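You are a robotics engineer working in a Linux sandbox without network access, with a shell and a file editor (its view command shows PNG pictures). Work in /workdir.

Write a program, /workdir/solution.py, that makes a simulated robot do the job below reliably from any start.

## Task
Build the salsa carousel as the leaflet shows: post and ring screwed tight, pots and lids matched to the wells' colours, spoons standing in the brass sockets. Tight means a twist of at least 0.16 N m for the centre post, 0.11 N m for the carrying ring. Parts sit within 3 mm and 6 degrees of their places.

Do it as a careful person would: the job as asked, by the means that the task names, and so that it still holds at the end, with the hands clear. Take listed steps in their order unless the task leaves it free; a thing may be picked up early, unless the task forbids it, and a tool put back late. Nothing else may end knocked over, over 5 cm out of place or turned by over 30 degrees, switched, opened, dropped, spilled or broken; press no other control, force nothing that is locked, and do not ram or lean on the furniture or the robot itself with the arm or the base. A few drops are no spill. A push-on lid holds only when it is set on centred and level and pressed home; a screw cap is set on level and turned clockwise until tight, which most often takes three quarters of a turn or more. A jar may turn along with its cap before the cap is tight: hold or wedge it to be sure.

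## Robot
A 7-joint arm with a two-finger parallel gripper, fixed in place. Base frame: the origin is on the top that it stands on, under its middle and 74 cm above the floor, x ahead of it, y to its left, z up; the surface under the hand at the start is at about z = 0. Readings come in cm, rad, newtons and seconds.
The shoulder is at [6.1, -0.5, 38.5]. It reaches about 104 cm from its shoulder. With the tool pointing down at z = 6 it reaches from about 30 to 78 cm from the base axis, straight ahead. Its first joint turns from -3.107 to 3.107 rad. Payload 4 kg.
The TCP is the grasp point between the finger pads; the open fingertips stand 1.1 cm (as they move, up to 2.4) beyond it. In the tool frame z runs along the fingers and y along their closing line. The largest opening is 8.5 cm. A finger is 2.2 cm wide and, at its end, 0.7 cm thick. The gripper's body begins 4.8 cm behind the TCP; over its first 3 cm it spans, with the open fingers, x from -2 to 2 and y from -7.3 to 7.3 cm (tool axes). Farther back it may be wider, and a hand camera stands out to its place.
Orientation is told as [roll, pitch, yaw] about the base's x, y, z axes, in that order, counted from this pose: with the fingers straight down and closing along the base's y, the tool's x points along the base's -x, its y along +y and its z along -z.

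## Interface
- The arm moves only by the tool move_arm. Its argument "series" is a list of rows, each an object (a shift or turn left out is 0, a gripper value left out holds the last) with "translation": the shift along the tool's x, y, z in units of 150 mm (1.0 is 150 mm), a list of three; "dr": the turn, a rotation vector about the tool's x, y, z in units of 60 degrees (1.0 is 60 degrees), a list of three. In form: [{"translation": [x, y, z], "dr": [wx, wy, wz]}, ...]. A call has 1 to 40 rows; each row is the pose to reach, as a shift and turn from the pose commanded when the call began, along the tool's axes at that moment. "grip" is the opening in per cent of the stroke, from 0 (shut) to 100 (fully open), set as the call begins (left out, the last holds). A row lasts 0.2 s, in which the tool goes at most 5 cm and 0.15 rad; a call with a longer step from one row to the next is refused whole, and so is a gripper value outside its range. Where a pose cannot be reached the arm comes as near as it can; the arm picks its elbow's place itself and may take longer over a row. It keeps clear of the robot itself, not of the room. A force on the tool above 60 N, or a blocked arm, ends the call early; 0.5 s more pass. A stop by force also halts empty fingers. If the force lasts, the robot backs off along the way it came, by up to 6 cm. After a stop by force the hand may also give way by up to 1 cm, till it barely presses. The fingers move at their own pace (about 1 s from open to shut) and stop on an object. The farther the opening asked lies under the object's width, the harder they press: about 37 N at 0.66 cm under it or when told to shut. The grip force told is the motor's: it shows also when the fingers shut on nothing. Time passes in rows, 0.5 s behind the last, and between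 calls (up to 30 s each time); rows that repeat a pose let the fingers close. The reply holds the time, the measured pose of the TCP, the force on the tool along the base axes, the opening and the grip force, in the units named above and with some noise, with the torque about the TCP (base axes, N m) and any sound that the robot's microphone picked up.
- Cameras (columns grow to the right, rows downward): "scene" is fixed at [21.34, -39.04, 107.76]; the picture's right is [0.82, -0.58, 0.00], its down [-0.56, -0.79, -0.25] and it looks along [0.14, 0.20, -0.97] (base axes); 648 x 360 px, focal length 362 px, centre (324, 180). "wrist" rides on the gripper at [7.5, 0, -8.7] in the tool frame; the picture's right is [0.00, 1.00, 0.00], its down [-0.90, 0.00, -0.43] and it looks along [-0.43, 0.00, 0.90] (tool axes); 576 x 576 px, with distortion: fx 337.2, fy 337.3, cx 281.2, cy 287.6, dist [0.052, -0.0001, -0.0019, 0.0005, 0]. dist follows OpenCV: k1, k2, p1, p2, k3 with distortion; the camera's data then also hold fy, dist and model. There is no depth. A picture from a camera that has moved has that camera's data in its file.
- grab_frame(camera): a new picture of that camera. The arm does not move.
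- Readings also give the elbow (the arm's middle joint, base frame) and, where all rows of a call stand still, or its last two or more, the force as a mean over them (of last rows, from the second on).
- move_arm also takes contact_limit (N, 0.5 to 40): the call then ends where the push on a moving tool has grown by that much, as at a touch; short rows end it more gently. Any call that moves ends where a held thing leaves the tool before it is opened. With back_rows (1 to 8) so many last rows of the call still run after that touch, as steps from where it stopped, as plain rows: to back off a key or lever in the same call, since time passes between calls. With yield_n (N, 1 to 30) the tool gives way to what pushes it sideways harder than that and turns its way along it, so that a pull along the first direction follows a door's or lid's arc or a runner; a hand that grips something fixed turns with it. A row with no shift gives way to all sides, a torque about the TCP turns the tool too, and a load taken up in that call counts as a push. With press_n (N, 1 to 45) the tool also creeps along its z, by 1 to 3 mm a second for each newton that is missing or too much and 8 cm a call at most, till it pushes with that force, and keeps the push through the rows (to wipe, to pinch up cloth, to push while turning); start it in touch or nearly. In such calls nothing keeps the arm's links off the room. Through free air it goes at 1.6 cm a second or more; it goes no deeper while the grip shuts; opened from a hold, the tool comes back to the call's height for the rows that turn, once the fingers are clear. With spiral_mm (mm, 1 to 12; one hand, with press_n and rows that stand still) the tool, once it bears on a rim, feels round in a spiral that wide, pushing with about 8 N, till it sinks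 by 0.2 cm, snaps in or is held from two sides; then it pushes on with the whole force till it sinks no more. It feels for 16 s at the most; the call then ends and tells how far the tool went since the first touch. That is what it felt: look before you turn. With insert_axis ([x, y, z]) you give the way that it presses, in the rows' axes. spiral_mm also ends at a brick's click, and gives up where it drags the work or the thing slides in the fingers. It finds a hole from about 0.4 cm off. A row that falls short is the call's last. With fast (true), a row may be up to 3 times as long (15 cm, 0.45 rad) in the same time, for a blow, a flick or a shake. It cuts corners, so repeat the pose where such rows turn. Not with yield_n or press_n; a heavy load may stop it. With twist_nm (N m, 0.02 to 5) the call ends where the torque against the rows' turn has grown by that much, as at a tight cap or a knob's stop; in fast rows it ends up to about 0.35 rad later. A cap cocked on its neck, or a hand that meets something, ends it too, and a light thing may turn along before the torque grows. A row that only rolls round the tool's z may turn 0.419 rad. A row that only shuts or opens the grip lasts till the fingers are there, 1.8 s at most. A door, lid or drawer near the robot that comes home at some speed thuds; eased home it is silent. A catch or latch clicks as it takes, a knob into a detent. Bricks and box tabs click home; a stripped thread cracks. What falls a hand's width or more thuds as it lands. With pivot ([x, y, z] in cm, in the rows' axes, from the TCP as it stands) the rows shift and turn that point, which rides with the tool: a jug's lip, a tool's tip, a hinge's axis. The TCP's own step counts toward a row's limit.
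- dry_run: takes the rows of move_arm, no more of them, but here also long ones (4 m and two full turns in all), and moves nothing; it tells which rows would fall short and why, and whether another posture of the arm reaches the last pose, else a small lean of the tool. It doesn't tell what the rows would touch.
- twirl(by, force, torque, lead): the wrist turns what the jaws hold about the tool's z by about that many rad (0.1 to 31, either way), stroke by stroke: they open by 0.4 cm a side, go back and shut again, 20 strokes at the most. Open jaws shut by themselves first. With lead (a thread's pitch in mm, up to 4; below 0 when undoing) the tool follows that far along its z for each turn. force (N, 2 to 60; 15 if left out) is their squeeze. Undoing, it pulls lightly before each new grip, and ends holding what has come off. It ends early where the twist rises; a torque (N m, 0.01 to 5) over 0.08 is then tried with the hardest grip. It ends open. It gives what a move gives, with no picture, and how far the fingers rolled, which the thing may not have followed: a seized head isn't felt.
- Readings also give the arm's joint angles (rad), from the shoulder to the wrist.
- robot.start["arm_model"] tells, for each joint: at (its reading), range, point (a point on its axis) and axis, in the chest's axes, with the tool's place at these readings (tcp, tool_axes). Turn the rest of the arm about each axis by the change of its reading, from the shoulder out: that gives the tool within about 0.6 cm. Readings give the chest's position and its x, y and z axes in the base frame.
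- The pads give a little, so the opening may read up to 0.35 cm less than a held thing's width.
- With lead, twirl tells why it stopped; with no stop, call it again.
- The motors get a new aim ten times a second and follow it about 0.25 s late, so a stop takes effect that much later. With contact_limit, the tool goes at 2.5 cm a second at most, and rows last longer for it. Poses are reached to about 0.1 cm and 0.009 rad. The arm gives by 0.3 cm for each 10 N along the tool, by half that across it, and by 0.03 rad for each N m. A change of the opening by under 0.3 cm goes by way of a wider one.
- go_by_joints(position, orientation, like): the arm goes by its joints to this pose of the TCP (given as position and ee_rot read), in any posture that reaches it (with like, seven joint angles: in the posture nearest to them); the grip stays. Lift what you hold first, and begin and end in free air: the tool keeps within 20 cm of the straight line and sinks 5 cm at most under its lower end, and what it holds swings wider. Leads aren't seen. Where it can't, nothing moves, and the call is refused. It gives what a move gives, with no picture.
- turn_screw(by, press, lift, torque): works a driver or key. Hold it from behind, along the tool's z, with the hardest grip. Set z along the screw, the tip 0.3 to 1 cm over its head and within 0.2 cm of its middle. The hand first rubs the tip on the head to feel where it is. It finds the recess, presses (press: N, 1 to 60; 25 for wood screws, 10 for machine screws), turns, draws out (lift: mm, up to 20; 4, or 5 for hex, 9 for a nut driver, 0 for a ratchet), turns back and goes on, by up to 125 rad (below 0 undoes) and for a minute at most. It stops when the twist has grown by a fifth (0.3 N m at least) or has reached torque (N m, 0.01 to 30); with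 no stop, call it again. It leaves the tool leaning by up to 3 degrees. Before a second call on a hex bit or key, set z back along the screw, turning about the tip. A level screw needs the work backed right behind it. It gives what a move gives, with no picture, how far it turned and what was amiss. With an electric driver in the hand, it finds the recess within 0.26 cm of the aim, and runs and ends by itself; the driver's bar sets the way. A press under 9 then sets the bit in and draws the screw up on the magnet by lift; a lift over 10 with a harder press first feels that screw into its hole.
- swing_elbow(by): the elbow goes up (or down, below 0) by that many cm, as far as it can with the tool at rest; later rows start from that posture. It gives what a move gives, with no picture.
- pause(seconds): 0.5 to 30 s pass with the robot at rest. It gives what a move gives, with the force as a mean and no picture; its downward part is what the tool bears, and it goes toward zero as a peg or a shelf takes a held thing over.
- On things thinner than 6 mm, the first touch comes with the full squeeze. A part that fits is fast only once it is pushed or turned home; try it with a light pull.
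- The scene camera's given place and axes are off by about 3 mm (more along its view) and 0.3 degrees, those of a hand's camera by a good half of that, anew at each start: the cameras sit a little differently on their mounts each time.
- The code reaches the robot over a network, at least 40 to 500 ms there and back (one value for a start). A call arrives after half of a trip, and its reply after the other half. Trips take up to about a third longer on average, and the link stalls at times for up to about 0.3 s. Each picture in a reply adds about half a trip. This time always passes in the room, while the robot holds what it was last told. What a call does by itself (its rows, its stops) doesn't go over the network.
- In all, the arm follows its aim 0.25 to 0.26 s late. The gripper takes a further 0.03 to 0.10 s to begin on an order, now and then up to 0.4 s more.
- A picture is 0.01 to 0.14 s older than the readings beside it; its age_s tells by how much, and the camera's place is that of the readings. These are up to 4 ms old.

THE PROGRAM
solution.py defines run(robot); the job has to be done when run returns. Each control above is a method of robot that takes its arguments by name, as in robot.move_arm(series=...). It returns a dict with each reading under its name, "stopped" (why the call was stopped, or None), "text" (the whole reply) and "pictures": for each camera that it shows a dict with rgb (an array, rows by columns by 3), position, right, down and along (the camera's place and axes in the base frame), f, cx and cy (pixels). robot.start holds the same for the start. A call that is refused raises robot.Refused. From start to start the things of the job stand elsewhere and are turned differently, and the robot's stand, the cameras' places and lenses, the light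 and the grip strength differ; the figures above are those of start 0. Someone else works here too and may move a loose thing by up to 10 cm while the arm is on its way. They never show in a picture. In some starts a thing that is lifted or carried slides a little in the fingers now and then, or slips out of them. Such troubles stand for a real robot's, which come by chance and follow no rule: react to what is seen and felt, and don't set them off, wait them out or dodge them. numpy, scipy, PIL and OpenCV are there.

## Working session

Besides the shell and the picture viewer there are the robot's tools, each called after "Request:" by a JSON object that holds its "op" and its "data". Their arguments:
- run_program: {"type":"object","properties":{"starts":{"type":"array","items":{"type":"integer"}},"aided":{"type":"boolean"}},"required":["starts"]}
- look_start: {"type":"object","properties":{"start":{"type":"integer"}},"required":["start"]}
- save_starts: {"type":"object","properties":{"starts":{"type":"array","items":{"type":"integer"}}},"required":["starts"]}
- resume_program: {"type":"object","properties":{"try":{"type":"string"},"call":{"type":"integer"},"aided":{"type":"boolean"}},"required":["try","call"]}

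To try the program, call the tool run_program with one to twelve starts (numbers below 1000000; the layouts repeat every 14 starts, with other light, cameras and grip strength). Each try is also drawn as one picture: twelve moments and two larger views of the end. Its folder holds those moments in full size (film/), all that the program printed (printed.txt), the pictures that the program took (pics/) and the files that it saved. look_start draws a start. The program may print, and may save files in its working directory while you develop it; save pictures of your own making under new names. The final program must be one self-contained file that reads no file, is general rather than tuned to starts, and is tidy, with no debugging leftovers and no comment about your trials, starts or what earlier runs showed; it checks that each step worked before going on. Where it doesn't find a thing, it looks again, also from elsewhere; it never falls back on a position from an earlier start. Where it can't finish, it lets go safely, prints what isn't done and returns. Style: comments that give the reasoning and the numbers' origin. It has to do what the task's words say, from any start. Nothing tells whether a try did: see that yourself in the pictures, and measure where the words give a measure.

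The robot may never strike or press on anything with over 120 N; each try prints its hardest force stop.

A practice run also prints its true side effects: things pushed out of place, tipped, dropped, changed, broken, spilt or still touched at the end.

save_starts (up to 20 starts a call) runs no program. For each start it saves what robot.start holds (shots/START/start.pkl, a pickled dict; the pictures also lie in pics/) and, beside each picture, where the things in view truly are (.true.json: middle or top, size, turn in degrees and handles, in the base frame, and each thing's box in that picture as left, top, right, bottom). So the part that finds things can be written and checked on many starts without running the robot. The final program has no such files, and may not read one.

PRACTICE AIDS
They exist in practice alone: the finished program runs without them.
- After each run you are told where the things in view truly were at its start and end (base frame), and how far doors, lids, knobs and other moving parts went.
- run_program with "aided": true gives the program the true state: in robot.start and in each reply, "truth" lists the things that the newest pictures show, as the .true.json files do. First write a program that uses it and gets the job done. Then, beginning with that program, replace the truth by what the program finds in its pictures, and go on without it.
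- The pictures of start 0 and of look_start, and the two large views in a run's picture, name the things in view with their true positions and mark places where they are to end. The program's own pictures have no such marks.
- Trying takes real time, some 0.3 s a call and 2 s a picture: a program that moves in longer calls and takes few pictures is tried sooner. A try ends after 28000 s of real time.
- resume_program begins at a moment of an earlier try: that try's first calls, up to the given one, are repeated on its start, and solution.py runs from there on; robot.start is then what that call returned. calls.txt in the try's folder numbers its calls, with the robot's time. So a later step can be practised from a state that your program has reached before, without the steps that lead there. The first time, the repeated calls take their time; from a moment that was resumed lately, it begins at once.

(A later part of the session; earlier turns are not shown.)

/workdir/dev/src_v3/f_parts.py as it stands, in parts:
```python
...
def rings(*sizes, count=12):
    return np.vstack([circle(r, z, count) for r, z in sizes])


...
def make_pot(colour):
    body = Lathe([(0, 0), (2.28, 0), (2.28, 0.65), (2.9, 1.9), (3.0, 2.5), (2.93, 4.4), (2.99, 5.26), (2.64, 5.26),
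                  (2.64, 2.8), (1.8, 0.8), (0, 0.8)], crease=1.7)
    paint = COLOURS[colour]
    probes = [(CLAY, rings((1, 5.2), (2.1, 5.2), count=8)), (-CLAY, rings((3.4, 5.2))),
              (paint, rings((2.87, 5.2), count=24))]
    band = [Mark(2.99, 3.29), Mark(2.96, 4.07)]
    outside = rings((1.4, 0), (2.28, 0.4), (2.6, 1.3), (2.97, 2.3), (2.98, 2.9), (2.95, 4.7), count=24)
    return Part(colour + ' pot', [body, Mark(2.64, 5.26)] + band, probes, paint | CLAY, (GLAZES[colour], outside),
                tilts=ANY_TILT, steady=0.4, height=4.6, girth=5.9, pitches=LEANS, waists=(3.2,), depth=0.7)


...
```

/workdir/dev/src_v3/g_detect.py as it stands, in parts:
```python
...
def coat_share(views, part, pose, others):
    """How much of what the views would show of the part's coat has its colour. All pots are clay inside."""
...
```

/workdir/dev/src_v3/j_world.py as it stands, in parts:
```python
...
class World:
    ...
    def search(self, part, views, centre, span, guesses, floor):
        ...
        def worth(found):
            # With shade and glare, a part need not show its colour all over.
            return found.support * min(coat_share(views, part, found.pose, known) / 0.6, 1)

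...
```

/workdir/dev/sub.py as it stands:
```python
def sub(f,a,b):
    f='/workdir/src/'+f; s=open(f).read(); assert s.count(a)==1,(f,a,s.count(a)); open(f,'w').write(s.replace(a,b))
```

```bash
cd /workdir/dev; python - <<'E'
from sub import sub
sub('f_parts.py','''    outside = rings((1.4, 0), (2.28, 0.4), (2.6, 1.3), (2.97, 2.3), (2.98, 2.9), (2.95, 4.7), count=24)''','''    outside = rings((1.4, 0), (2.2, 0.4), (2.45, 1.3), (2.85, 2.5), (2.85, 4.7), (2.82, 5.26), count=24)''')
sub('j_world.py','''min(coat_share(views, part, found.pose, known) / 0.6, 1)''','''min(coat_share(views, part, found.pose, known) / 0.4, 1)''')
E
cat > lg.sh <<'E'
#!/bin/bash
# lg.sh run pattern nth before after : raw log round the nth match
f=/workdir/runs/$1/log.txt; n=$(grep -n -E "$2" $f | sed -n ${3}p | cut -d: -f1); sed -n $((n-$4)),$((n+$5))p $f | cut -c1-${6:-210}
E
chmod +x lg.sh; ./lg.sh 020_start44 PUT_DOWN 1 16 14
```

```text
  confirm turntable  0.97/723  [31.52,24.03,2.8] err [0.02,0.03,0.03] yaw 0.1 tilt 0.0/0  
TAKE yellow pot
  c 309 move_ 1 {'grip': 84.7} [28.96,30.36,21.75] [0.0,0.4,1.95] F [-0.0,0.2,-0.3] T 0.0 w 7.2 j [0.3,0.2,1.0,-2.4] t 565.3  
  c 310 move_ 15  [31.79,5.15,14.26] [-0.0,0.0,-2.8] F [-0.2,0.0,0.3] T 0.01 w 7.2 j [-0.2,0.4,0.2,-0.3] t 568.9  
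  c 311 move_ 2  [31.7,5.0,10.9] [-0.0,0.0,-2.8] F [0.4,1.0,-0.4] T 0.0 w 7.2 j [-0.1,0.4,0.1,-0.3] t 570.1  
  c 312 look
  confirm yellow pot  0.65/154  [34.5,6.21,2.13] err [-0.04,-0.01,-0.01] tilt 70.9/70  
  c 313 move_ 2  [31.67,4.96,7.5] [-0.0,-0.0,-2.81] F [-0.9,0.2,-0.4] T 0.0 w 7.2 j [0.0,0.4,-0.1,-0.3] t 571.4  
  c 314 move_ 2 {'contact_limit': 4} [31.49,5.22,3.82] [-0.0,0.0,-2.81] F [0.9,0.3,1.2] T -0.01 w 7.2 j [0.1,0.4,-0.2,-0.3] t 573.4  
  c 315 look
  confirm yellow pot  0.59/170  [34.42,6.16,2.13] err [-0.13,-0.07,-0.01] tilt 70.9/70  
  c 316 move_ 1  [31.51,5.17,3.81] [0.0,-0.0,-2.8] F [-0.3,-0.3,0.0] T 0.02 w 7.2 j [0.1,0.4,-0.2,-0.3] t 574.4  
  c 317 move_ 1  [31.51,5.17,3.81] [0.0,-0.0,-2.8] F [0.1,0.9,-0.3] T -0.02 w 7.2 j [0.1,0.4,-0.2,-0.3] t 575.2  
  c 318 move_ 1 {'grip': 0.0} [31.51,5.17,3.82] [-0.0,0.0,-2.8] F [0.1,0.1,0.2] T -0.01 w 5.93 j [0.1,0.4,-0.2,-0.3] t 576.9  
LIFT yellow pot
  c 319 move_ 1  [31.61,5.08,4.55] [-0.0,0.0,-2.8] F [0.5,-0.4,-1.3] T 0.02 w 5.93 j [0.1,0.4,-0.2,-0.3] t 577.7  
PUT_DOWN yellow pot
  c 320 look
  measure_held yellow pot False 0.70/116 0.72/103 0.39/184 (62 fits)  [34.47,6.1,2.85] err [-0.08,-0.04,-0.02] tilt 71.7/71 hand [3.03,0.04,1.71][-0.949,-0.0,-0.315] 
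  c 321 move_ 1  [31.62,5.07,6.93] [-0.0,0.0,-2.8] F [0.1,-0.4,-0.1] T 0.0 w 5.83 j [0.1,0.4,-0.1,-0.3] t 592.5  
  c 322 move_ 23  [34.31,4.73,6.85] [0.0,-0.0,3.03] F [0.6,0.3,0.8] T 0.0 w 0.01 j [0.0,0.2,0.0,-0.5] t 594.4 STOP row 7: the held thing left the tool; the commanded pose is now the measured one 
  c 323 pause 0 {'seconds': 1.0} [34.32,4.72,6.87] [0.0,-0.0,3.03] F [-0.2,-0.0,-0.2] T 0.0 w 0.01 j [0.0,0.2,0.0,-0.5] t 596.0  
PRINT yellow pot: it slipped out of the fingers
RECOVER 
  c 324 move_ 1 {'grip': 11.9} [34.32,4.72,6.87] [0.0,-0.0,3.03] F [-0.2,0.1,0.1] T -0.03 w 1.01 j [0.0,0.2,0.0,-0.5] t 597.1  
  c 325 move_ 3  [34.41,4.78,12.85] [0.0,0.0,3.03] F [0.1,0.3,-0.7] T -0.01 w 1.01 j [-0.1,0.2,0.2,-0.5] t 598.3  
LOCATE yellow pot
  c 326 move_ 1  [34.36,4.76,14.88] [0.0,0.0,3.03] F [0.7,0.0,-0.3] T -0.01 w 1.01 j [-0.1,0.2,0.3,-0.5] t 599.3  
  c 327 move_ 17  [36.28,1.98,24.02] [0.0,0.0,1.14] F [-0.5,0.0,0.1] T 0.0 w 1.01 j [0.4,-0.2,0.7,-1.9] t 603.3  
  c 328 look
  c 329 move_ 13  [39.33,2.85,23.87] [0.0,0.0,2.54] F [0.5,0.0,0.6] T 0.02 w 1.01 j [0.1,-0.0,0.7,-0.6] t 607.0  
```

```bash
cd /workdir; for s in 54 41; do echo == $s; grep -v '^  c ' runs/020_start$s/log.txt | sed -n '/^TAKE spoon/,$p' | grep -v -E '^(LIFT|LET_GO|  locate)' | cut -c1-190 | head -$([ $s = 54 ] && echo 36 || echo 120); done
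```

```text
== 54
TAKE spoon 1
  confirm spoon 1  0.85/130 0.85/130 0.48/81 (10 fits)  [49.93,37.87,0.6] err [0.03,-0.03,0.0] yaw 0.4 tilt 0.0/0  
  confirm spoon 1  0.86/170 0.92/66 0.61/79 (10 fits)  [49.88,37.88,0.6] err [-0.02,-0.02,0.0] yaw 2.5 tilt 0.0/0  
  confirm spoon 1  0.84/158 0.86/83 0.61/99 (10 fits)  [49.82,37.89,0.6] err [-0.08,-0.01,0.0] yaw 0.7 tilt 0.0/0  
SET_IN spoon 1
DROP spoon 1 at [44.87,39.4,6.12] row 5 of 24 tilt 0.12
PRINT spoon 1: it slipped out of the fingers
RECOVER 
LOCATE spoon 1
  search spoon 1  0.82/305 0.84/303 0.84/303 (39 fits) worth 0.84 at [45.82,31.07,0.63] tilt 90    
  TRUTH spoon 1 [([45.7, 31.2, 0.5], 90), ([55.9, 37.9, 6.0], 0), ([61.9, 38.0, 6.0], 0)]
  confirm turntable  0.91/337  [29.78,26.19,2.8] err [-0.02,-0.01,0.03] yaw -0.5 tilt 0.0/0  
TAKE spoon 1
  confirm spoon 1  0.81/109  [42.36,35.16,0.58] err [0.15,-0.15,0.13] yaw -88.9 tilt 89.5/90  
  confirm spoon 1  0.63/64  [42.41,35.12,0.58] err [0.19,-0.21,0.13] yaw -89.2 tilt 89.5/90  
PUT_DOWN spoon 1
  measure_held spoon 1 True 0.20/34 0.75/11 0.23/34 (62 fits)  [42.18,35.13,2.53] err [-0.16,-0.12,0.34] yaw -68.0 tilt 73.8/90 hand [-2.44,0.16,7.21][0.469,-0.0,-0.883] 
SET_IN spoon 1
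  measure_held spoon 1 True 0.34/11 0.68/12 0.23/60 (62 fits)  [48.96,38.82,5.65] err [-0.7,0.4,-0.41] yaw -31.1 tilt 8.8/16 BIG hand [-3.88,0.12,7.04][0.598,-0.0,-0.802] 
  confirm spoon block  0.67/139  [55.89,37.9,0.0] err [-0.01,0.0,0.0] yaw 0.6 tilt 0.0/0  
  measure_held spoon 1 True 0.60/12 0.83/6 0.33/55 (62 fits)  [49.25,38.5,5.66] err [-1.24,1.02,-0.94] yaw -31.3 tilt 0.2/8 BIG hand [-4.88,0.02,6.78][0.596,-0.0,-0.803] 
  confirm spoon block  0.73/128  [55.92,37.9,0.0] err [0.02,-0.0,0.0] yaw 0.7 tilt 0.0/0  
  measure_held spoon 1 False 0.65/11 0.75/8 0.29/55 (62 fits)  [49.84,37.78,6.05] err [-1.58,0.6,-0.85] yaw -31.4 tilt 0.3/7 BIG hand [-4.87,0.07,6.73][0.596,-0.0,-0.803] 
  confirm spoon block  0.78/120  [55.89,37.86,0.0] err [-0.01,-0.04,0.0] yaw 0.7 tilt 0.0/0  
TAKE spoon 1
  !! confirm Trouble('the spoon 1 is not where it was') 0.87/225 0.87/225 0.25/57 (10 fits)
PRINT spoon 1: the spoon 1 is not where it was
RECOVER 
LOCATE spoon 1
  search spoon 1  0.67/263 0.69/261 0.67/259 (39 fits) worth 0.67 at [38.73,46.24,0.52] tilt 89    
  TRUTH spoon 1 [([51.3, 36.7, 7.3], 23), ([55.6, 37.7, 6.0], 0), ([61.6, 37.9, 6.0], 0)]
  confirm turntable  0.89/393  [29.77,26.2,2.8] err [-0.03,0.0,0.03] yaw -0.5 tilt 0.0/0  
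TAKE spoon 1
PRINT spoon 1: there is no room for the hand
RECOVER 
LOCATE spoon 1
== 41
TAKE spoon 1
  confirm spoon 1  0.81/154 0.89/54 0.55/67 (10 fits)  [48.67,36.21,0.6] err [-0.03,0.01,0.0] yaw -0.5 tilt 0.0/0  
  confirm spoon 1  0.81/155 0.88/54 0.54/58 (10 fits)  [48.66,36.21,0.6] err [-0.04,0.01,0.0] yaw -0.1 tilt 0.0/0  
  confirm spoon 1  0.75/138 0.84/73 0.56/72 (10 fits)  [48.68,36.18,0.6] err [-0.02,-0.02,0.0] yaw -0.3 tilt 0.0/0  
SET_IN spoon 1
  measure_held spoon 1 False 0.92/48  [26.1,35.11,9.75] err [0.05,0.0,0.05] yaw -0.0 tilt 0.4/0 hand [-0.1,0.03,10.91][0.013,0.0,-1.0] 
  confirm turntable  0.88/454  [27.92,27.95,2.8] err [0.02,-0.05,0.03] yaw -0.1 tilt 0.0/0  
VERIFY spoon 1
  confirm turntable  0.87/449  [27.95,27.95,2.8] err [0.05,0.05,0.03] yaw -0.1 tilt 0.0/0  
  seated spoon 1 True 0.98/56 0.98/56 0.98/56 (9 fits) misfit 0.90 off [0.04,0.19,0.16] [26.05,35.1,4.2] err [0.15,-0.0,0.0] yaw -0.1 tilt 0.0/0  
TAKE spoon 2
  confirm spoon 2  0.89/192 0.89/53 0.43/66 (10 fits)  [54.53,37.54,0.6] err [0.03,-0.06,0.0] yaw -0.2 tilt 0.0/0  
  confirm spoon 2  0.90/194 0.90/194 0.52/58 (10 fits)  [54.53,37.54,0.6] err [0.03,-0.06,0.0] yaw -0.0 tilt 0.0/0  
  confirm spoon 2  0.80/145 0.80/145 0.50/71 (10 fits)  [54.65,37.61,0.6] err [0.15,0.01,0.0] yaw -87.0 tilt 0.0/0  
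  confirm spoon 2  0.74/247 0.85/60 0.47/63 (10 fits)  [54.58,37.53,0.6] err [0.08,-0.07,0.0] yaw -0.2 tilt 0.0/0  
PRINT spoon 2: it keeps changing its place
RECOVER 
  confirm turntable  0.85/380  [27.93,27.99,2.8] err [0.03,0.09,0.03] yaw -0.0 tilt 0.0/0  
TAKE spoon 2
  confirm spoon 2  0.91/195 0.92/53 0.54/58 (10 fits)  [54.56,37.54,0.6] err [0.06,-0.06,0.0] yaw -0.4 tilt 0.0/0  
  confirm spoon 2  0.77/144 0.82/74 0.64/71 (10 fits)  [54.56,37.54,0.6] err [0.06,-0.06,0.0] yaw -0.2 tilt 0.0/0  
SET_IN spoon 2
DROP spoon 2 at [49.44,35.08,5.98] row 3 of 20 tilt 0.00
PRINT spoon 2: it slipped out of the fingers
RECOVER 
LOCATE spoon 2
  search spoon 2  0.78/354 0.79/355 0.78/355 (39 fits) worth 0.78 at [51.38,28.0,0.68] tilt 87    
  TRUTH spoon 2 [([25.9, 35.1, 9.6], 0), ([51.4, 28.3, 0.5], 90), ([60.4, 38.9, 6.0], 0)]
  confirm turntable  0.91/336  [27.93,27.99,2.8] err [0.03,0.09,0.03] yaw -0.0 tilt 0.0/0  
TAKE spoon 2
  confirm spoon 2  0.77/105  [52.06,33.7,0.39] err [-0.02,0.05,0.16] yaw 128.6 tilt 87.1/90  
  confirm spoon 2  0.56/46  [52.09,34.29,0.39] err [0.07,0.64,0.16] yaw 129.2 tilt 87.1/90 BIG  
PUT_DOWN spoon 2
  measure_held spoon 2 True 0.48/30 0.63/29 0.44/32 (62 fits)  [52.06,34.01,2.84] err [0.07,0.48,-0.17] yaw 154.3 tilt 82.6/90 BIG hand [-2.41,0.04,6.81][0.599,-0.0,-0.801] 
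SET_IN spoon 2
  measure_held spoon 2 False 0.61/29 0.64/34 0.35/67 (62 fits)  [54.57,37.56,6.01] err [0.1,-0.04,-0.49] yaw 168.2 tilt 0.3/7 hand [-2.46,0.05,6.85][0.601,-0.0,-0.8] 
  confirm spoon block  0.84/71  [54.57,37.53,0.0] err [0.07,-0.07,0.0] yaw 0.4 tilt 0.0/0  
TAKE spoon 2
  !! confirm Trouble('the spoon 2 is not where it was') 0.68/223 0.68/223 0.16/58 (10 fits)
PRINT spoon 2: the spoon 2 is not where it was
RECOVER 
LOCATE spoon 2
  search spoon 2  0.87/370 0.87/370 0.86/370 (39 fits) worth 0.86 at [57.21,39.66,3.57] tilt 90    
  TRUTH spoon 2 [([25.9, 35.1, 9.6], 0), ([57.0, 39.9, 3.5], 90), ([59.8, 39.0, 6.0], 0)]
  confirm turntable  0.89/393  [27.92,27.95,2.8] err [0.02,0.05,0.03] yaw -0.1 tilt 0.0/0  
TAKE spoon 2
  confirm spoon 2  0.81/105  [53.94,44.24,3.55] err [0.1,-0.04,0.07] yaw 87.1 tilt 89.7/90  
  confirm spoon 2  0.82/105  [53.81,44.41,3.55] err [-0.04,0.13,0.07] yaw 87.1 tilt 89.7/90  
PUT_DOWN spoon 2
  measure_held spoon 2 True 0.66/45 0.87/31 0.43/75 (62 fits)  [54.07,44.07,6.21] err [-0.04,0.11,1.23] yaw 16.9 tilt 71.5/90 hand [4.07,0.04,2.49][-0.948,-0.0,-0.317] 
LOCATE spoon 2
  search spoon 2  0.82/347 0.83/348 0.83/348 (39 fits) worth 0.83 at [54.1,27.87,0.52] tilt 89    
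  TRUTH spoon 2 [([25.9, 35.1, 9.6], 0), ([53.9, 28.1, 0.5], 90), ([59.8, 39.0, 6.0], 0)]
TAKE spoon 2
  confirm spoon 2  0.85/108  [50.7,32.57,0.47] err [-0.06,0.08,0.02] yaw 85.7 tilt 89.5/90  
  confirm spoon 2  0.65/70  [50.74,32.54,0.47] err [-0.02,0.05,0.02] yaw 85.7 tilt 89.5/90  
PUT_DOWN spoon 2
  measure_held spoon 2 False 0.66/37 0.66/40 0.44/50 (62 fits)  [50.8,32.49,3.63] err [0.04,0.0,0.05] yaw 88.3 tilt 89.8/90 hand [-3.18,-0.01,6.38][0.693,-0.0,-0.721] 
SET_IN spoon 2
  measure_held spoon 2 False 0.54/39 0.57/24 0.23/34 (62 fits)  [53.95,37.5,6.32] err [-0.01,-0.05,0.02] yaw 6.6 tilt 0.7/0 hand [-3.22,0.08,6.37][0.703,-0.0,-0.711] 
  confirm spoon block  0.86/79  [53.99,37.67,0.0] err [-0.01,0.07,0.0] yaw -0.2 tilt 0.0/0  
TAKE spoon 2
  confirm spoon 2  0.68/219 0.93/50 0.40/59 (10 fits)  [54.11,37.73,0.6] err [0.11,0.03,0.0] yaw 0.1 tilt 0.0/0  
  confirm spoon 2  0.48/199 0.79/74 0.47/73 (10 fits)  [54.08,37.68,0.6] err [0.08,-0.02,0.0] yaw -0.1 tilt 0.0/0  
SET_IN spoon 2
  measure_held spoon 2 False 0.91/46  [22.75,22.69,9.6] err [0.03,-0.0,-0.0] yaw 0.2 tilt 0.2/0 hand [-0.03,0.01,10.96][-0.004,-0.0,-1.0] 
  confirm turntable  0.83/446  [27.93,27.94,2.8] err [0.03,0.04,0.03] yaw -0.1 tilt 0.0/0  
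VERIFY spoon 2
  confirm turntable  0.84/448  [27.95,27.95,2.8] err [0.05,-0.05,0.03] yaw -0.0 tilt 0.0/0  
  seated spoon 2 True 0.89/57 0.91/57 0.91/57 (9 fits) misfit 0.33 off [-0.01,-0.02,-0.04] [22.72,22.72,4.2] err [-0.08,0.02,0.0] yaw -0.0 tilt 0.0/0  
TAKE spoon 3
  confirm spoon 3  0.92/202 0.95/42 0.37/50 (10 fits)  [59.83,39.0,0.6] err [0.03,-0.1,0.0] yaw 1.1 tilt 0.0/0  
  confirm spoon 3  0.93/202 0.93/202 0.54/37 (10 fits)  [59.82,38.99,0.6] err [0.02,-0.11,0.0] yaw 0.8 tilt 0.0/0  
  confirm spoon 3  0.80/142 0.80/142 0.49/55 (10 fits)  [59.81,39.05,0.6] err [0.01,-0.05,0.0] yaw 0.3 tilt 0.0/0  
SET_IN spoon 3
DROP spoon 3 at [53.64,36.36,6.0] row 3 of 11 tilt 0.02
PRINT spoon 3: it slipped out of the fingers
RECOVER 
LOCATE spoon 3
  search spoon 3  0.87/357 0.89/368 0.89/368 (39 fits) worth 0.89 at [52.95,28.55,0.59] tilt 88    
  TRUTH spoon 3 [([25.9, 35.1, 9.6], 0), ([22.8, 22.7, 9.6], 0), ([52.8, 28.8, 0.5], 90)]
  confirm turntable  0.90/334  [27.92,27.96,2.8] err [0.02,-0.04,0.03] yaw 0.0 tilt 0.0/0  
TAKE spoon 3
  confirm spoon 3  0.68/111  [50.81,33.72,0.4] err [0.06,-0.08,0.08] yaw -82.4 tilt 88.1/90  
  confirm spoon 3  0.49/66  [50.91,33.62,0.4] err [0.06,-0.22,0.08] yaw -83.5 tilt 88.1/90  
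PUT_DOWN spoon 3
  measure_held spoon 3 True 0.46/43 0.69/21 0.29/55 (62 fits)  [50.49,34.53,2.86] err [-0.28,0.8,-0.58] yaw -74.8 tilt 86.1/90 BIG hand [-3.31,0.02,7.71][0.647,-0.0,-0.762] 
SET_IN spoon 3
  measure_held spoon 3 True 0.54/52 0.86/21 0.13/47 (62 fits)  [61.06,38.15,6.35] err [0.8,-0.59,-0.65] yaw -3.5 tilt 10.9/4 BIG hand [-2.02,0.08,8.43][0.488,-0.0,-0.873] 
  confirm spoon block  0.65/20  [53.73,37.66,0.0] err [-0.27,-0.04,0.0] yaw -1.0 tilt 0.0/0 BIG  
  measure_held spoon 3 False 0.76/21  [59.66,38.99,6.04] err [0.65,-0.51,-0.76] yaw -4.1 tilt 0.2/15 BIG hand [-2.03,0.06,8.44][0.489,-0.0,-0.872] 
  confirm spoon block  0.54/48  [54.0,37.68,0.0] err [0.0,-0.02,0.0] yaw 0.3 tilt 0.0/0  
  measure_held spoon 3 True 0.31/17 0.80/5 0.35/77 (62 fits)  [59.34,39.33,5.89] err [0.57,-0.41,-1.21] yaw -2.9 tilt 2.9/42 BIG hand [-2.7,0.13,8.29][0.534,-0.0,-0.846] 
  !! confirm Trouble('the spoon block is not where it was') 0.23/47
PRINT spoon 3: the spoon block is not where it was
RECOVER 
LOCATE spoon block
  search spoon block  0.40/710 0.41/709 0.41/709 (38 fits) worth 0.41 at [53.07,38.35,2.01] tilt 2    
  search spoon block  0.36/519 0.48/516 0.27/564 (37 fits) worth 0.27 at [53.74,37.47,1.19] tilt 3    
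  search spoon block  0.38/710 0.39/710 0.39/710 (38 fits) worth 0.39 at [53.07,38.36,1.97] tilt 1    
  search spoon block  0.51/719 0.52/722 0.48/722 (38 fits) worth 0.48 at [53.09,38.48,1.5] tilt 0    
  search spoon block  0.40/698 0.41/737 0.41/737 (38 fits) worth 0.41 at [53.31,38.2,1.0] tilt 3    
  !! locate Missing('the spoon block is not to be seen') 
  TRUTH spoon block [([53.0, 38.1, 1.8], 90)]
PRINT spoon 3: the spoon block is not to be seen
RECOVER 
LOCATE spoon block
  search spoon block  0.38/711 0.39/712 0.39/712 (38 fits) worth 0.39 at [53.08,38.34,2.03] tilt 2    
  search spoon block  0.36/524 0.48/430 0.47/177 (37 fits) worth 0.47 at [34.08,28.93,0.82] tilt 2    
  search spoon block  0.36/740 0.45/118 0.45/118 (38 fits) worth 0.45 at [33.82,28.6,0.24] tilt 5    
  search spoon block  0.54/720 0.59/70 0.59/70 (38 fits) worth 0.59 at [33.54,20.64,1.5] tilt 0    
  search spoon block  0.34/695 0.64/687 0.64/687 (38 fits) worth 0.64 at [53.09,37.98,1.86] tilt 3    
  TRUTH spoon block [([53.0, 38.1, 1.8], 90)]
PUT_DOWN spoon 3
  measure_held spoon 3 True 0.36/16 0.72/21 0.30/78 (62 fits)  [31.74,21.14,21.17] err [1.05,-0.17,-3.92] yaw -10.7 tilt 27.2/71 BIG hand [-3.3,0.14,11.03][0.457,-0.0,-0.89] 
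SET_IN spoon 3
  measure_held spoon 3 False 0.60/21 0.67/18 0.30/71 (62 fits)  [59.22,38.07,6.31] err [0.63,-0.42,-4.0] yaw -3.8 tilt 3.0/46 BIG hand [-3.29,0.05,11.11][0.454,-0.0,-0.891] 
  confirm spoon block  0.54/68  [53.1,37.5,0.36] err [0.11,-0.68,0.06] yaw 0.2 tilt 3.2/90 BIG  
  measure_held spoon 3 True 0.59/20 0.64/19 0.35/69 (62 fits)  [56.14,40.52,3.21] err [-0.75,0.93,-7.87] yaw -4.8 tilt 29.1/46 BIG hand [-8.55,0.21,12.14][0.806,-0.0,-0.592] 
  confirm spoon block  0.49/54  [53.11,37.44,0.36] err [0.12,-0.75,0.06] yaw 0.5 tilt 3.2/90 BIG  
```

```bash
cd /workdir; grep -v '^  c ' runs/020_start53/log.txt | sed -n '/^TAKE carrying/,/^TAKE yellow/p' | grep -v -E '^(LIFT|LET_GO|  locate)' | cut -c1-190; dev/lg.sh 020_start53 'slipped' 1 8 1 170;  dev/lg.sh 020_start53 'slipped' 2 9 1 170; dev/lg.sh 020_start50 'met some' 1 12 8 190
```

```text
TAKE carrying ring
  confirm carrying ring  0.87/102  [43.68,37.88,0.0] err [-0.02,0.08,-0.04] yaw 0.6 tilt 0.0/0  
  confirm carrying ring  0.73/103  [43.72,37.87,0.0] err [0.02,0.07,-0.04] yaw 1.2 tilt 0.0/0  
SET_IN carrying ring
PRINT carrying ring: it slipped out of the fingers
RECOVER 
LOCATE carrying ring
  search carrying ring  0.77/398 0.78/404 0.77/402 (29 fits) worth 0.77 at [34.07,18.97,4.73] tilt 95    
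  TRUTH carrying ring [([34.1, 18.8, 4.6], 93)]
  confirm turntable  0.97/628  [29.09,25.32,2.8] err [-0.01,0.12,0.03] yaw -0.5 tilt 0.0/0  
TAKE carrying ring
  confirm carrying ring  0.83/121  [31.44,19.59,4.96] err [-0.1,0.08,0.13] yaw 0.4 tilt 94.9/93  
  confirm carrying ring  0.83/126  [31.47,19.6,4.96] err [-0.08,0.07,0.13] yaw -0.0 tilt 94.9/93  
PUT_DOWN carrying ring
  measure_held carrying ring False 0.85/93  [31.51,19.57,5.73] err [-0.14,0.06,0.11] yaw 0.2 tilt 94.7/93 hand [-0.65,0.02,1.94][0.997,-0.0,0.075] 
PRINT carrying ring: it slipped out of the fingers
RECOVER 
LOCATE carrying ring
  search carrying ring  0.87/435 0.93/435 0.93/435 (29 fits) worth 0.93 at [33.92,18.91,4.71] tilt 94    
  TRUTH carrying ring [([34.0, 18.8, 4.6], 93)]
  confirm turntable  0.97/696  [29.08,25.29,2.8] err [-0.02,0.09,0.03] yaw -0.2 tilt 0.0/0  
TAKE carrying ring
  confirm carrying ring  0.96/127  [31.36,19.59,4.9] err [-0.08,0.1,0.11] yaw -0.3 tilt 94.0/93  
  confirm carrying ring  0.88/132  [31.31,19.6,4.9] err [-0.13,0.11,0.11] yaw -0.4 tilt 94.0/93  
PUT_DOWN carrying ring
  measure_held carrying ring False 0.92/105  [31.42,19.65,5.7] err [-0.12,0.05,0.14] yaw -0.4 tilt 93.4/93 hand [-0.22,0.0,2.35][0.967,-0.0,-0.257] 
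LOCATE carrying ring
  search carrying ring  0.85/408 0.85/405 0.85/406 (29 fits) worth 0.85 at [39.16,11.96,0.89] tilt 102    
  TRUTH carrying ring [([39.2, 11.8, 0.8], 102)]
TAKE carrying ring
  confirm carrying ring  0.87/143  [37.06,13.53,1.43] err [-0.07,0.14,0.09] yaw 0.4 tilt 101.7/102  
  confirm carrying ring  0.70/148  [36.99,13.6,1.43] err [-0.17,0.18,0.09] yaw -0.4 tilt 101.7/102  
PUT_DOWN carrying ring
  measure_held carrying ring False 0.80/127  [37.0,13.64,2.16] err [-0.17,0.23,0.08] yaw -0.4 tilt 102.4/102 hand [-1.95,0.0,3.63][0.834,-0.0,-0.552] 
LOCATE carrying ring
  search carrying ring  0.81/353 0.84/354 0.84/355 (30 fits) worth 0.84 at [67.01,8.21,2.66] tilt 0    
  TRUTH carrying ring [([67.0, 8.1, 2.7], 0)]
TAKE carrying ring
  confirm carrying ring  0.91/102  [67.02,8.18,0.0] err [0.02,0.08,-0.04] yaw 0.8 tilt 0.0/0  
  confirm carrying ring  0.71/103  [66.97,8.16,0.0] err [-0.03,0.06,-0.04] yaw 0.7 tilt 0.0/0  
SET_IN carrying ring
  measure_held carrying ring False 0.84/19  [29.14,25.26,18.92] err [0.04,0.05,-0.12] yaw -0.2 tilt 0.1/0 hand [0.02,0.04,4.26][0.004,0.0,-1.0] 
  confirm turntable  0.98/719  [29.1,25.3,2.8] err [-0.0,0.1,0.03] yaw -0.2 tilt 0.0/0  
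SCREW carrying ring
TIGHTEN carrying ring
VERIFY carrying ring
  confirm turntable  0.97/706  [29.09,25.33,2.8] err [-0.01,0.03,0.03] yaw -0.3 tilt 0.0/0  
  seated carrying ring True 0.83/104 misfit 0.69 off [-0.1,-0.0,0.18] [29.09,25.33,15.0] err [-0.01,0.03,-0.04] yaw -0.6 tilt 0.0/0  
TAKE yellow pot
  c 176 move_ 1  [43.68,37.87,4.22] [0.0,0.0,0.28] F [0.2,0.4,-0.1] T 0.02 w 2.38 j [-0.9,1.1,1.0,1.9] t 330.1  
  c 177 move_ 1 {'grip': 0.0} [43.74,37.8,4.18] [0.0,0.0,0.28] F [-0.1,-0.1,0.0] T -0.01 w 0.62 j [-0.9,1.1,1.0,1.9] t 331.4  
LIFT carrying ring
  c 178 move_ 1  [43.73,37.89,4.95] [-0.0,0.0,0.28] F [1.0,0.7,-1.1] T 0.0 w 0.62 j [-0.9,1.1,1.0,1.9] t 332.2  
SET_IN carrying ring
  c 179 move_ 1  [43.79,37.87,7.24] [0.0,0.0,0.28] F [-0.3,-0.1,0.0] T 0.02 w 0.62 j [-0.9,1.1,1.0,1.9] t 333.4  
  c 180 move_ 11  [32.64,23.96,22.86] [0.0,0.0,-0.45] F [0.5,0.7,-0.3] T 0.04 w 0.0 j [-1.1,0.7,0.9,1.2] t 336.2 STOP row 11: the held thing left the tool; the commanded 
  c 181 pause 0 {'seconds': 1.0} [32.71,23.99,22.84] [0.0,0.0,-0.44] F [-0.1,-0.0,0.2] T -0.01 w 0.0 j [-1.1,0.7,0.9,1.2] t 337.8  
PRINT carrying ring: it slipped out of the fingers
RECOVER 
  confirm carrying ring  0.83/126  [31.47,19.6,4.96] err [-0.08,0.07,0.13] yaw -0.0 tilt 94.9/93  
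  c 203 move_ 1 {'grip': 0.0} [32.14,19.4,6.88] [-0.0,-0.0,2.87] F [-0.5,0.4,0.4] T 0.02 w 2.19 j [0.0,-0.3,0.1,-0.6] t 399.7  
LIFT carrying ring
  c 204 move_ 1  [32.17,19.35,7.62] [-0.0,-0.0,2.87] F [0.0,-0.1,-0.9] T 0.0 w 2.19 j [0.1,-0.3,0.1,-0.6] t 400.5  
PUT_DOWN carrying ring
  c 205 look
  measure_held carrying ring False 0.85/93  [31.51,19.57,5.73] err [-0.14,0.06,0.11] yaw 0.2 tilt 94.7/93 hand [-0.65,0.02,1.94][0.997,-0.0,0.075] 
  c 206 move_ 2  [32.12,19.33,10.38] [0.0,0.0,2.87] F [-0.4,-0.5,0.5] T 0.0 w 0.52 j [0.1,-0.3,0.2,-0.6] t 412.2  
  c 207 pause 0 {'seconds': 1.0} [32.15,19.35,10.38] [0.0,0.0,2.87] F [0.4,-0.0,0.0] T 0.0 w 0.0 j [0.1,-0.3,0.2,-0.6] t 413.9  
PRINT carrying ring: it slipped out of the fingers
RECOVER 
  c 227 move_ 4  [31.05,21.66,23.85] [-0.0,0.0,2.19] F [-0.4,-0.7,-0.1] T 0.01 w 1.05 j [0.7,-0.3,0.7,-1.3] t 457.1  
  c 228 look
  confirm turntable  0.97/650  [29.47,23.74,2.8] err [0.07,-0.06,0.03] yaw 0.3 tilt 0.0/0  
TAKE carrying ring
  c 229 move_ 1 {'grip': 59.2} [31.04,21.72,23.84] [-0.0,0.0,2.19] F [0.1,0.0,-0.2] T 0.0 w 5.0 j [0.7,-0.3,0.7,-1.3] t 459.4  
  c 230 move_ 14  [28.69,28.3,19.38] [0.08,-0.02,-2.6] F [-0.2,-0.9,-0.6] T -0.02 w 5.0 j [0.2,-0.1,0.7,-0.3] t 462.9  
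  c 231 move_ 14  [24.76,34.94,14.77] [-0.01,-0.16,-1.11] F [-0.6,-0.6,-0.1] T -0.01 w 5.0 j [-0.1,0.3,0.7,0.6] t 466.3  
  c 232 move_ 2  [24.7,34.89,9.58] [0.0,-0.16,-1.11] F [-0.9,0.0,0.2] T 0.0 w 5.0 j [-0.1,0.3,0.6,0.6] t 467.3  
  c 233 look
  confirm carrying ring  0.58/124  [27.3,32.6,1.27] err [-0.07,-0.34,0.15] yaw -36.3 tilt 96.8/102 BIG  
  c 234 move_ 2  [24.76,34.97,6.1] [0.01,-0.16,-1.12] F [0.2,0.6,-0.2] T -0.01 w 5.0 j [-0.0,0.3,0.5,0.5] t 468.7  
  c 235 move_ 2 {'contact_limit': 4} [24.83,35.04,3.93] [0.01,-0.16,-1.12] F [0.5,-1.0,1.8] T -0.02 w 5.0 j [-0.0,0.4,0.4,0.5] t 470.6 STOP row 2: the force on the tool changed by as much as
PRINT carrying ring: the fingers met something
RECOVER 
  c 236 move_ 1 {'grip': 70.6} [24.79,34.96,3.92] [-0.0,-0.16,-1.12] F [-0.1,0.2,0.4] T -0.01 w 6.0 j [-0.0,0.3,0.4,0.5] t 471.6  
  c 237 move_ 3  [24.29,35.78,9.88] [-0.0,-0.16,-1.12] F [0.6,-0.1,0.0] T -0.01 w 6.0 j [-0.1,0.3,0.6,0.6] t 472.8  
LOCATE carrying ring
  c 238 move_ 3  [24.31,35.8,15.99] [-0.0,-0.16,-1.12] F [0.1,0.7,0.6] T 0.02 w 6.0 j [-0.1,0.3,0.8,0.6] t 474.2  
  c 239 move_ 12  [24.72,32.31,23.77] [-0.0,0.0,0.1] F [0.4,0.2,0.3] T 0.0 w 6.0 j [-0.6,0.4,0.8,1.8] t 477.4  
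  c 240 look
  c 241 move_ 13  [26.59,35.12,23.86] [0.0,0.0,-1.29] F [-0.3,-1.1,-0.3] T 0.0 w 6.0 j [-0.2,0.1,0.8,0.7] t 481.1  
```

```bash
cd /workdir; ls; ls src dev runs | head -100; wc -l src/*; cat dev/mk.sh
```

```text
__pycache__
dev
pics
runs
shots
solution.py
src
start0
dev:
dims.pkl
dims.py
dv.py
exp1.py
exp2.py
exp3.py
exp4.py
exp5.py
geo.py
layouts.pkl
leaf.png
leaf0.png
lg.sh
lib0.py
lib1.py
m1.png
m2.png
mk.sh
models0.py
mont.py
montage.py
moves.py
o0.txt
o1.txt
pp.sh
q.py
scene_m0.png
scene_m12.png
scene_m6.png
src_v1
src_v2
src_v3
st.py
stats.py
sub.py
t1.py
t10.py
t11.py
t12.py
t13.py
t14.py
t15.py
t16.py
t2.py
t3.py
t4.py
t5.py
t6.py
t7.py
t8.py
t9.py
wrist_m0.png
wrist_m12.png
wrist_m6.png
z.png
z8.png

runs:
002_start0
003_start0
004_start0
005_start0
006_start0
007_start0
008_start0
009_start0
010_start0
011_start0
012_start0
013_start0
013_start1
013_start10
013_start13
013_start17
013_start2
013_start21
013_start4
013_start5
013_start6
013_start8
013_start9
014_start1
015_start1
015_start2
015_start3
015_start4
016_start5
016_start6
016_start7
016_start8
016_start9
017_start2
017_start6
018_start14
018_start15
018_start16
018_start18
018_start19
018_start20
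  111 src/a_base.py
  133 src/b_shape.py
   43 src/c_hand.py
   64 src/d_view.py
  152 src/e_fit.py
  176 src/f_parts.py
  167 src/g_detect.py
  236 src/h_arm.py
  259 src/j_world.py
  273 src/k_handling.py
  244 src/m_job.py
   71 src/z_dev.py
 1929 total
#!/bin/bash
# dev build: core + harness (+ optional experiment file); "final" builds the core alone
cd /workdir/src
if [ "$1" = final ]; then cat [a-y]_*.py > ../solution.py; else cat [a-z]_*.py $1 > ../solution.py; fi
python -m py_compile ../solution.py && wc -l ../solution.py
```

```bash
cd /workdir; cat src/a_base.py src/b_shape.py src/c_hand.py
```

```text
import collections
import copy
import functools
import itertools
import math

import cv2
import numpy as np
from scipy.spatial.transform import Rotation
from scipy.stats import qmc

PI = np.pi
UP = np.array([0.0, 0.0, 1.0])
TOOL_DOWN = np.diag([-1.0, 1.0, -1.0])  # the tool's axes at roll = pitch = yaw = 0


# ---------------------------------------------------------------- poses

def rot(vector):
    x, y, z = vector
    angle = max(math.sqrt(x * x + y * y + z * z), 1e-12)
    skew = np.array([[0, -z, y], [z, 0, -x], [-y, x, 0]]) / angle
    return np.eye(3) + math.sin(angle) * skew + (1 - math.cos(angle)) * skew @ skew


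def rotvec(matrix):
    return Rotation.from_matrix(matrix).as_rotvec()


def rot_z(angle):
    return rot([0.0, 0.0, angle])


def wrap(angle):
    return (angle + PI) % (2 * PI) - PI


def unit(vector):
    return vector / np.maximum(np.linalg.norm(vector, axis=-1, keepdims=True), 1e-12)


def heading(vector):
    return np.arctan2(vector[1], vector[0])


def level(angle):
    return np.array([np.cos(angle), np.sin(angle), 0.0])


def swing(way):
    """The shortest turn from straight down to that direction, as a rotation vector."""
    x, y, z = way
    return np.array([y, -x, 0]) * math.atan2(math.hypot(x, y), -z) / max(math.hypot(x, y), 1e-12)


class Pose:
    """A place p and axes R. a * b chains poses, a(points) maps points, a + v shifts in the base frame."""

    def __init__(self, p=(0, 0, 0), R=np.eye(3)):
        self.p, self.R = np.array(p, float), np.array(R, float)

    def __mul__(self, other):
        return Pose(self(other.p), self.R @ other.R)

    def __add__(self, shift):
        return Pose(self.p + shift, self.R)

    def __call__(self, points):
        return np.asarray(points, float) @ self.R.T + self.p

    def inv(self):
        return Pose(-self.R.T @ self.p, self.R.T)

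    def nudged(self, twist):
        """Shifted by twist[:3] along its own axes and turned by twist[3:] about them."""
        return self * Pose(twist[:3], rot(twist[3:]))

    def toward(self, other, share):
        return Pose(self.p + share * (other.p - self.p), self.R @ rot(share * rotvec(self.R.T @ other.R)))

    def distance(self, other):
        return np.linalg.norm(other.p - self.p)

    def angle(self, other):
        return np.arccos(np.clip((np.sum(self.R * other.R) - 1) / 2, -1, 1))

    @property
    def yaw(self):
        return heading(self.R[:, 0])

    @property
    def tilt(self):
        return np.arccos(np.clip(self.R[2, 2], -1, 1))


def upright(x, y, z=0.0, yaw=0.0):
    return Pose((x, y, z), rot_z(yaw))


def spin(angle):
    return Pose(R=rot_z(angle))


def flat(point):
    return point * (1, 1, 0)


def best(options):
    """The option whose first item, its worth, is highest."""
    return max(options, key=lambda option: option[0])


# ---------------------------------------------------------------- shapes

MESH = 0.4  # cm between the points that stand for a surface


def circle(r, z, count=None):
    count = count or max(8, int(2 * PI * r / 0.25))
    a = (np.arange(count) + 0.5) * 2 * PI / count
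    return np.c_[r * np.cos(a), r * np.sin(a), np.full(count, z)]


class Lathe:
    """A turned body. Its profile of (r, z) runs outward along the bottom, up, and inward over the top."""

    CELL = 0.02

    def __init__(self, profile, at=(0, 0, 0), axes=np.eye(3), crease=0.6):
        self.profile = np.array(profile, float)
        self.at, self.axes = np.array(at, float), np.array(axes, float)
        self.back = np.linalg.inv(self.axes)
        self.runs = np.roll(self.profile, -1, 0) - self.profile
        self.normals = unit(self.runs[:, ::-1] * [1, -1])
        bend = np.arctan2(self.runs[:, 1], self.runs[:, 0])
        self.sharp = wrap(bend - np.roll(bend, 1)) > crease
        self.low, high = self.profile[:, 1].min(), self.profile[:, 1].max()
        wide = self.profile[:, 0].max()
        self.middle = self.outward([0, 0, (self.low + high) / 2])
        self.reach = np.hypot(wide, (high - self.low) / 2) * np.linalg.norm(self.axes, 2)
        # The section, shrunk a little so that a ray that grazes the body counts as free.
        section = np.zeros((int((high - self.low) / self.CELL) + 5, int(wide / self.CELL) + 3), np.uint8)
        cv2.fillPoly(section, [np.int32(np.round((self.profile - [0, self.low]) / self.CELL + [0, 2]))], 1)
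        self.section = cv2.erode(section, np.ones((5, 5), np.uint8)).astype(bool)

    def outward(self, points):
        return np.asarray(points, float) @ self.axes.T + self.at

    def holds(self, points):
        q = (points - self.at) @ self.back.T
        row = np.clip((q[..., 2] - self.low) / self.CELL + 2.5, 0, self.section.shape[0] - 1)
        col = np.minimum(np.hypot(q[..., 0], q[..., 1]) / self.CELL + 0.5, self.section.shape[1] - 1)
        return self.section[row.astype(int), col.astype(int)]

    def edges(self, eye):
        """Points on the creases and on the outline as seen from eye, and the edges' directions there."""
        eye = self.back @ (eye - self.at)
        points, ways = [], []
        for k, ((r, z), (nr, nz)) in enumerate(zip(self.profile, self.normals)):
            if r > 0:
                ring = circle(r, z)
                out, rise = ring[:, :2] @ eye[:2] / r - r, eye[2] - z
                front, before = nr * out + nz * rise > 0, self.normals[k - 1] @ [out, rise + 0 * out] > 0
                ring = ring[(front | before) if self.sharp[k] else (front != before)]
                points.append(ring)
                ways.append(np.cross(UP, ring))
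            # A cone's outline lies at the two bearings where its normal is square to the line of sight.
            dr, dz = self.runs[k]
            if abs(nr) > 1e-3 and r + r + dr > 0:
                cosine = (r - nz * (eye[2] - z) / nr) / max(np.hypot(*eye[:2]), 1e-6)
                count = int(np.ceil(np.hypot(dr, dz) / 0.25))
                for side in (1, -1) if abs(cosine) < 1 else ():
                    e = level(heading(eye) + side * np.arccos(cosine))
                    way = e * dr + UP * dz
                    points.append(e * r + UP * z + np.outer((np.arange(count) + 0.5) / count, way))
                    ways.append(np.tile(way, (count, 1)))
        return self.outward(np.vstack(points)), unit(np.vstack(ways) @ self.axes.T)

    def skin(self):
        """Points all over the surface."""
        return self.outward(np.vstack([circle(*(start + t * run), max(4, int(2 * PI * (start + t * run)[0] / MESH)))
                                       for start, run in zip(self.profile, self.runs)
                                       for t in np.arange(0, 1, 1 / np.ceil(np.linalg.norm(run) / MESH + 1e-6))]))


class Mark(Lathe):
    """A painted circle or the mouth of a recess: an edge without a body."""

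    def __init__(self, r, z, at=(0, 0, 0)):
        super().__init__([(r, z - 0.01), (r, z), (r - 0.01, z)], at)
        self.sharp = np.array([False, True, False])

    def edges(self, eye):
        ring = circle(*self.profile[1])
        return self.outward(ring), unit(np.cross(UP, ring))


class Box:
    def __init__(self, low, high):
        low, high = np.array(low, float), np.array(high, float)
        self.middle, self.half = (low + high) / 2, (high - low) / 2
        self.reach = np.linalg.norm(self.half)

    def holds(self, points):
        return np.all(np.abs(points - self.middle) < self.half - 0.04, -1)

    def edges(self, eye):
        points, ways = [], []
        for k in range(3):
            along = np.arange(0.12 - self.half[k], self.half[k], 0.25)
            for signs in ((0, 1, 1), (0, 1, -1), (0, -1, 1), (0, -1, -1)):
                points.append(self.middle + np.roll(signs, k) * self.half + np.outer(along, np.eye(3)[k]))
                ways.append(np.tile(np.eye(3)[k], (len(along), 1)))
        return np.vstack(points), np.vstack(ways)

    def skin(self):
        grid = np.stack(np.meshgrid(*[np.linspace(-h, h, int(2 * h / MESH) + 2) for h in self.half]), -1)
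        grid = grid.reshape(-1, 3)
        return self.middle + grid[np.any(np.abs(grid) > self.half - 1e-6, 1)]


def edges_of(bodies, eye):
    return map(np.vstack, zip(*[body.edges(eye) for body in bodies]))


def hidden(points, eye, things):
    """Which points lie behind one of the (bodies, pose) things, by walking along the lines of sight."""
    result = np.zeros(len(points), bool)
    for bodies, pose in things:
        local = pose.inv()
        start = local(points)
        rays = unit(local(eye) - start)
        for body in bodies:
            if isinstance(body, Mark):
                continue
            ahead = np.sum((body.middle - start) * rays, 1)
            chord2 = body.reach ** 2 - np.sum((body.middle - start) ** 2, 1) + ahead ** 2
            chord = np.sqrt(np.maximum(chord2, 0))
            near = np.flatnonzero((chord2 > 0) & (ahead + chord > 0) & ~result)
            if len(near):
                steps = np.maximum(ahead - chord, 0.1)[near, None] + np.arange(0, 2 * body.reach, 0.16)
                result[near] = body.holds(start[near, None] + steps[..., None] * rays[near, None]).any(1)
    return result


# ---------------------------------------------------------------- the hand

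def fingertip(width):
    """How far the fingertips stand beyond the TCP: they swing on 5.7 cm links, from 2.4 shut to 1.1 open."""
    return 2.4 - 5.7 + np.sqrt(5.7 ** 2 - max(width / 2 - 0.63, 0) ** 2)


def hand_prisms(width):
    """The gripper as convex (y, z) outlines, each with its half thickness along the tool's x."""
    y, tip = width / 2, fingertip(width)
    angle = np.arcsin(min((y - 0.57) / 5.75, 1)) + 0.1
    knuckle = np.array([3.06, -8.35]) + 3.17 * level(0.68 - angle)[:2]
    side = [([(y, tip), (y + 0.75, tip), (y + 1.4, tip - 2.2), (y + 1.4, tip - 3.75), (y, tip - 3.75)], 1.1),
            ([(y + 0.1, tip - 3.75), (y + 1.4, tip - 3.2), (y + 3.2, tip - 4.8), knuckle + (0.7, 0),
              (3.0, -9.0), (0.6, -7.7)], 1.95)]
    palm = np.array([(-3.7, -6.3), (3.7, -6.3), (3.7, -14), (-3.7, -14)]), 3.5
    return [(np.array(outline) * (s, 1), half) for outline, half in side for s in (1, -1)] + [palm]


def hand_corners(width):
    return [np.vstack([np.c_[np.full(len(outline), x), outline] for x in (-half, half)])
            for outline, half in hand_prisms(width)]


@functools.lru_cache(None)
def hand_skin(width):
    """Points on the fingers, the palm, the last link and the camera, in the tool's axes."""
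    points = []
    for outline, half in hand_prisms(width)[:-1]:
        for a, b in zip(outline, np.roll(outline, -1, 0)):
            yz = np.linspace(a, b, int(np.linalg.norm(b - a) / 0.6) + 2)
            points += [np.c_[np.full(len(yz), x), yz] for x in np.linspace(-half, half, int(half / 0.3) + 2)]
    points += [circle(r, z, 24) for r, z in ((0.8, -6.3), (1.8, -6.3), (2.8, -6.3), (3.6, -6.6), (3.8, -8), (3.8, -10))]
    points += [circle(4.6, z, 24) for z in range(-14, -34, -3)]
    points.append(Box((3, -4.6, -12), (10, 4.6, -7.5)).skin()[::5])
    return np.vstack(points)


def hand_axes(yaw, pitch=0.0):
    """Fingers down, closing across yaw; the camera stands out against yaw. Pitch leans the hand toward yaw."""
    return rot_z(yaw) @ rot([0, pitch, 0]) @ TOOL_DOWN
```

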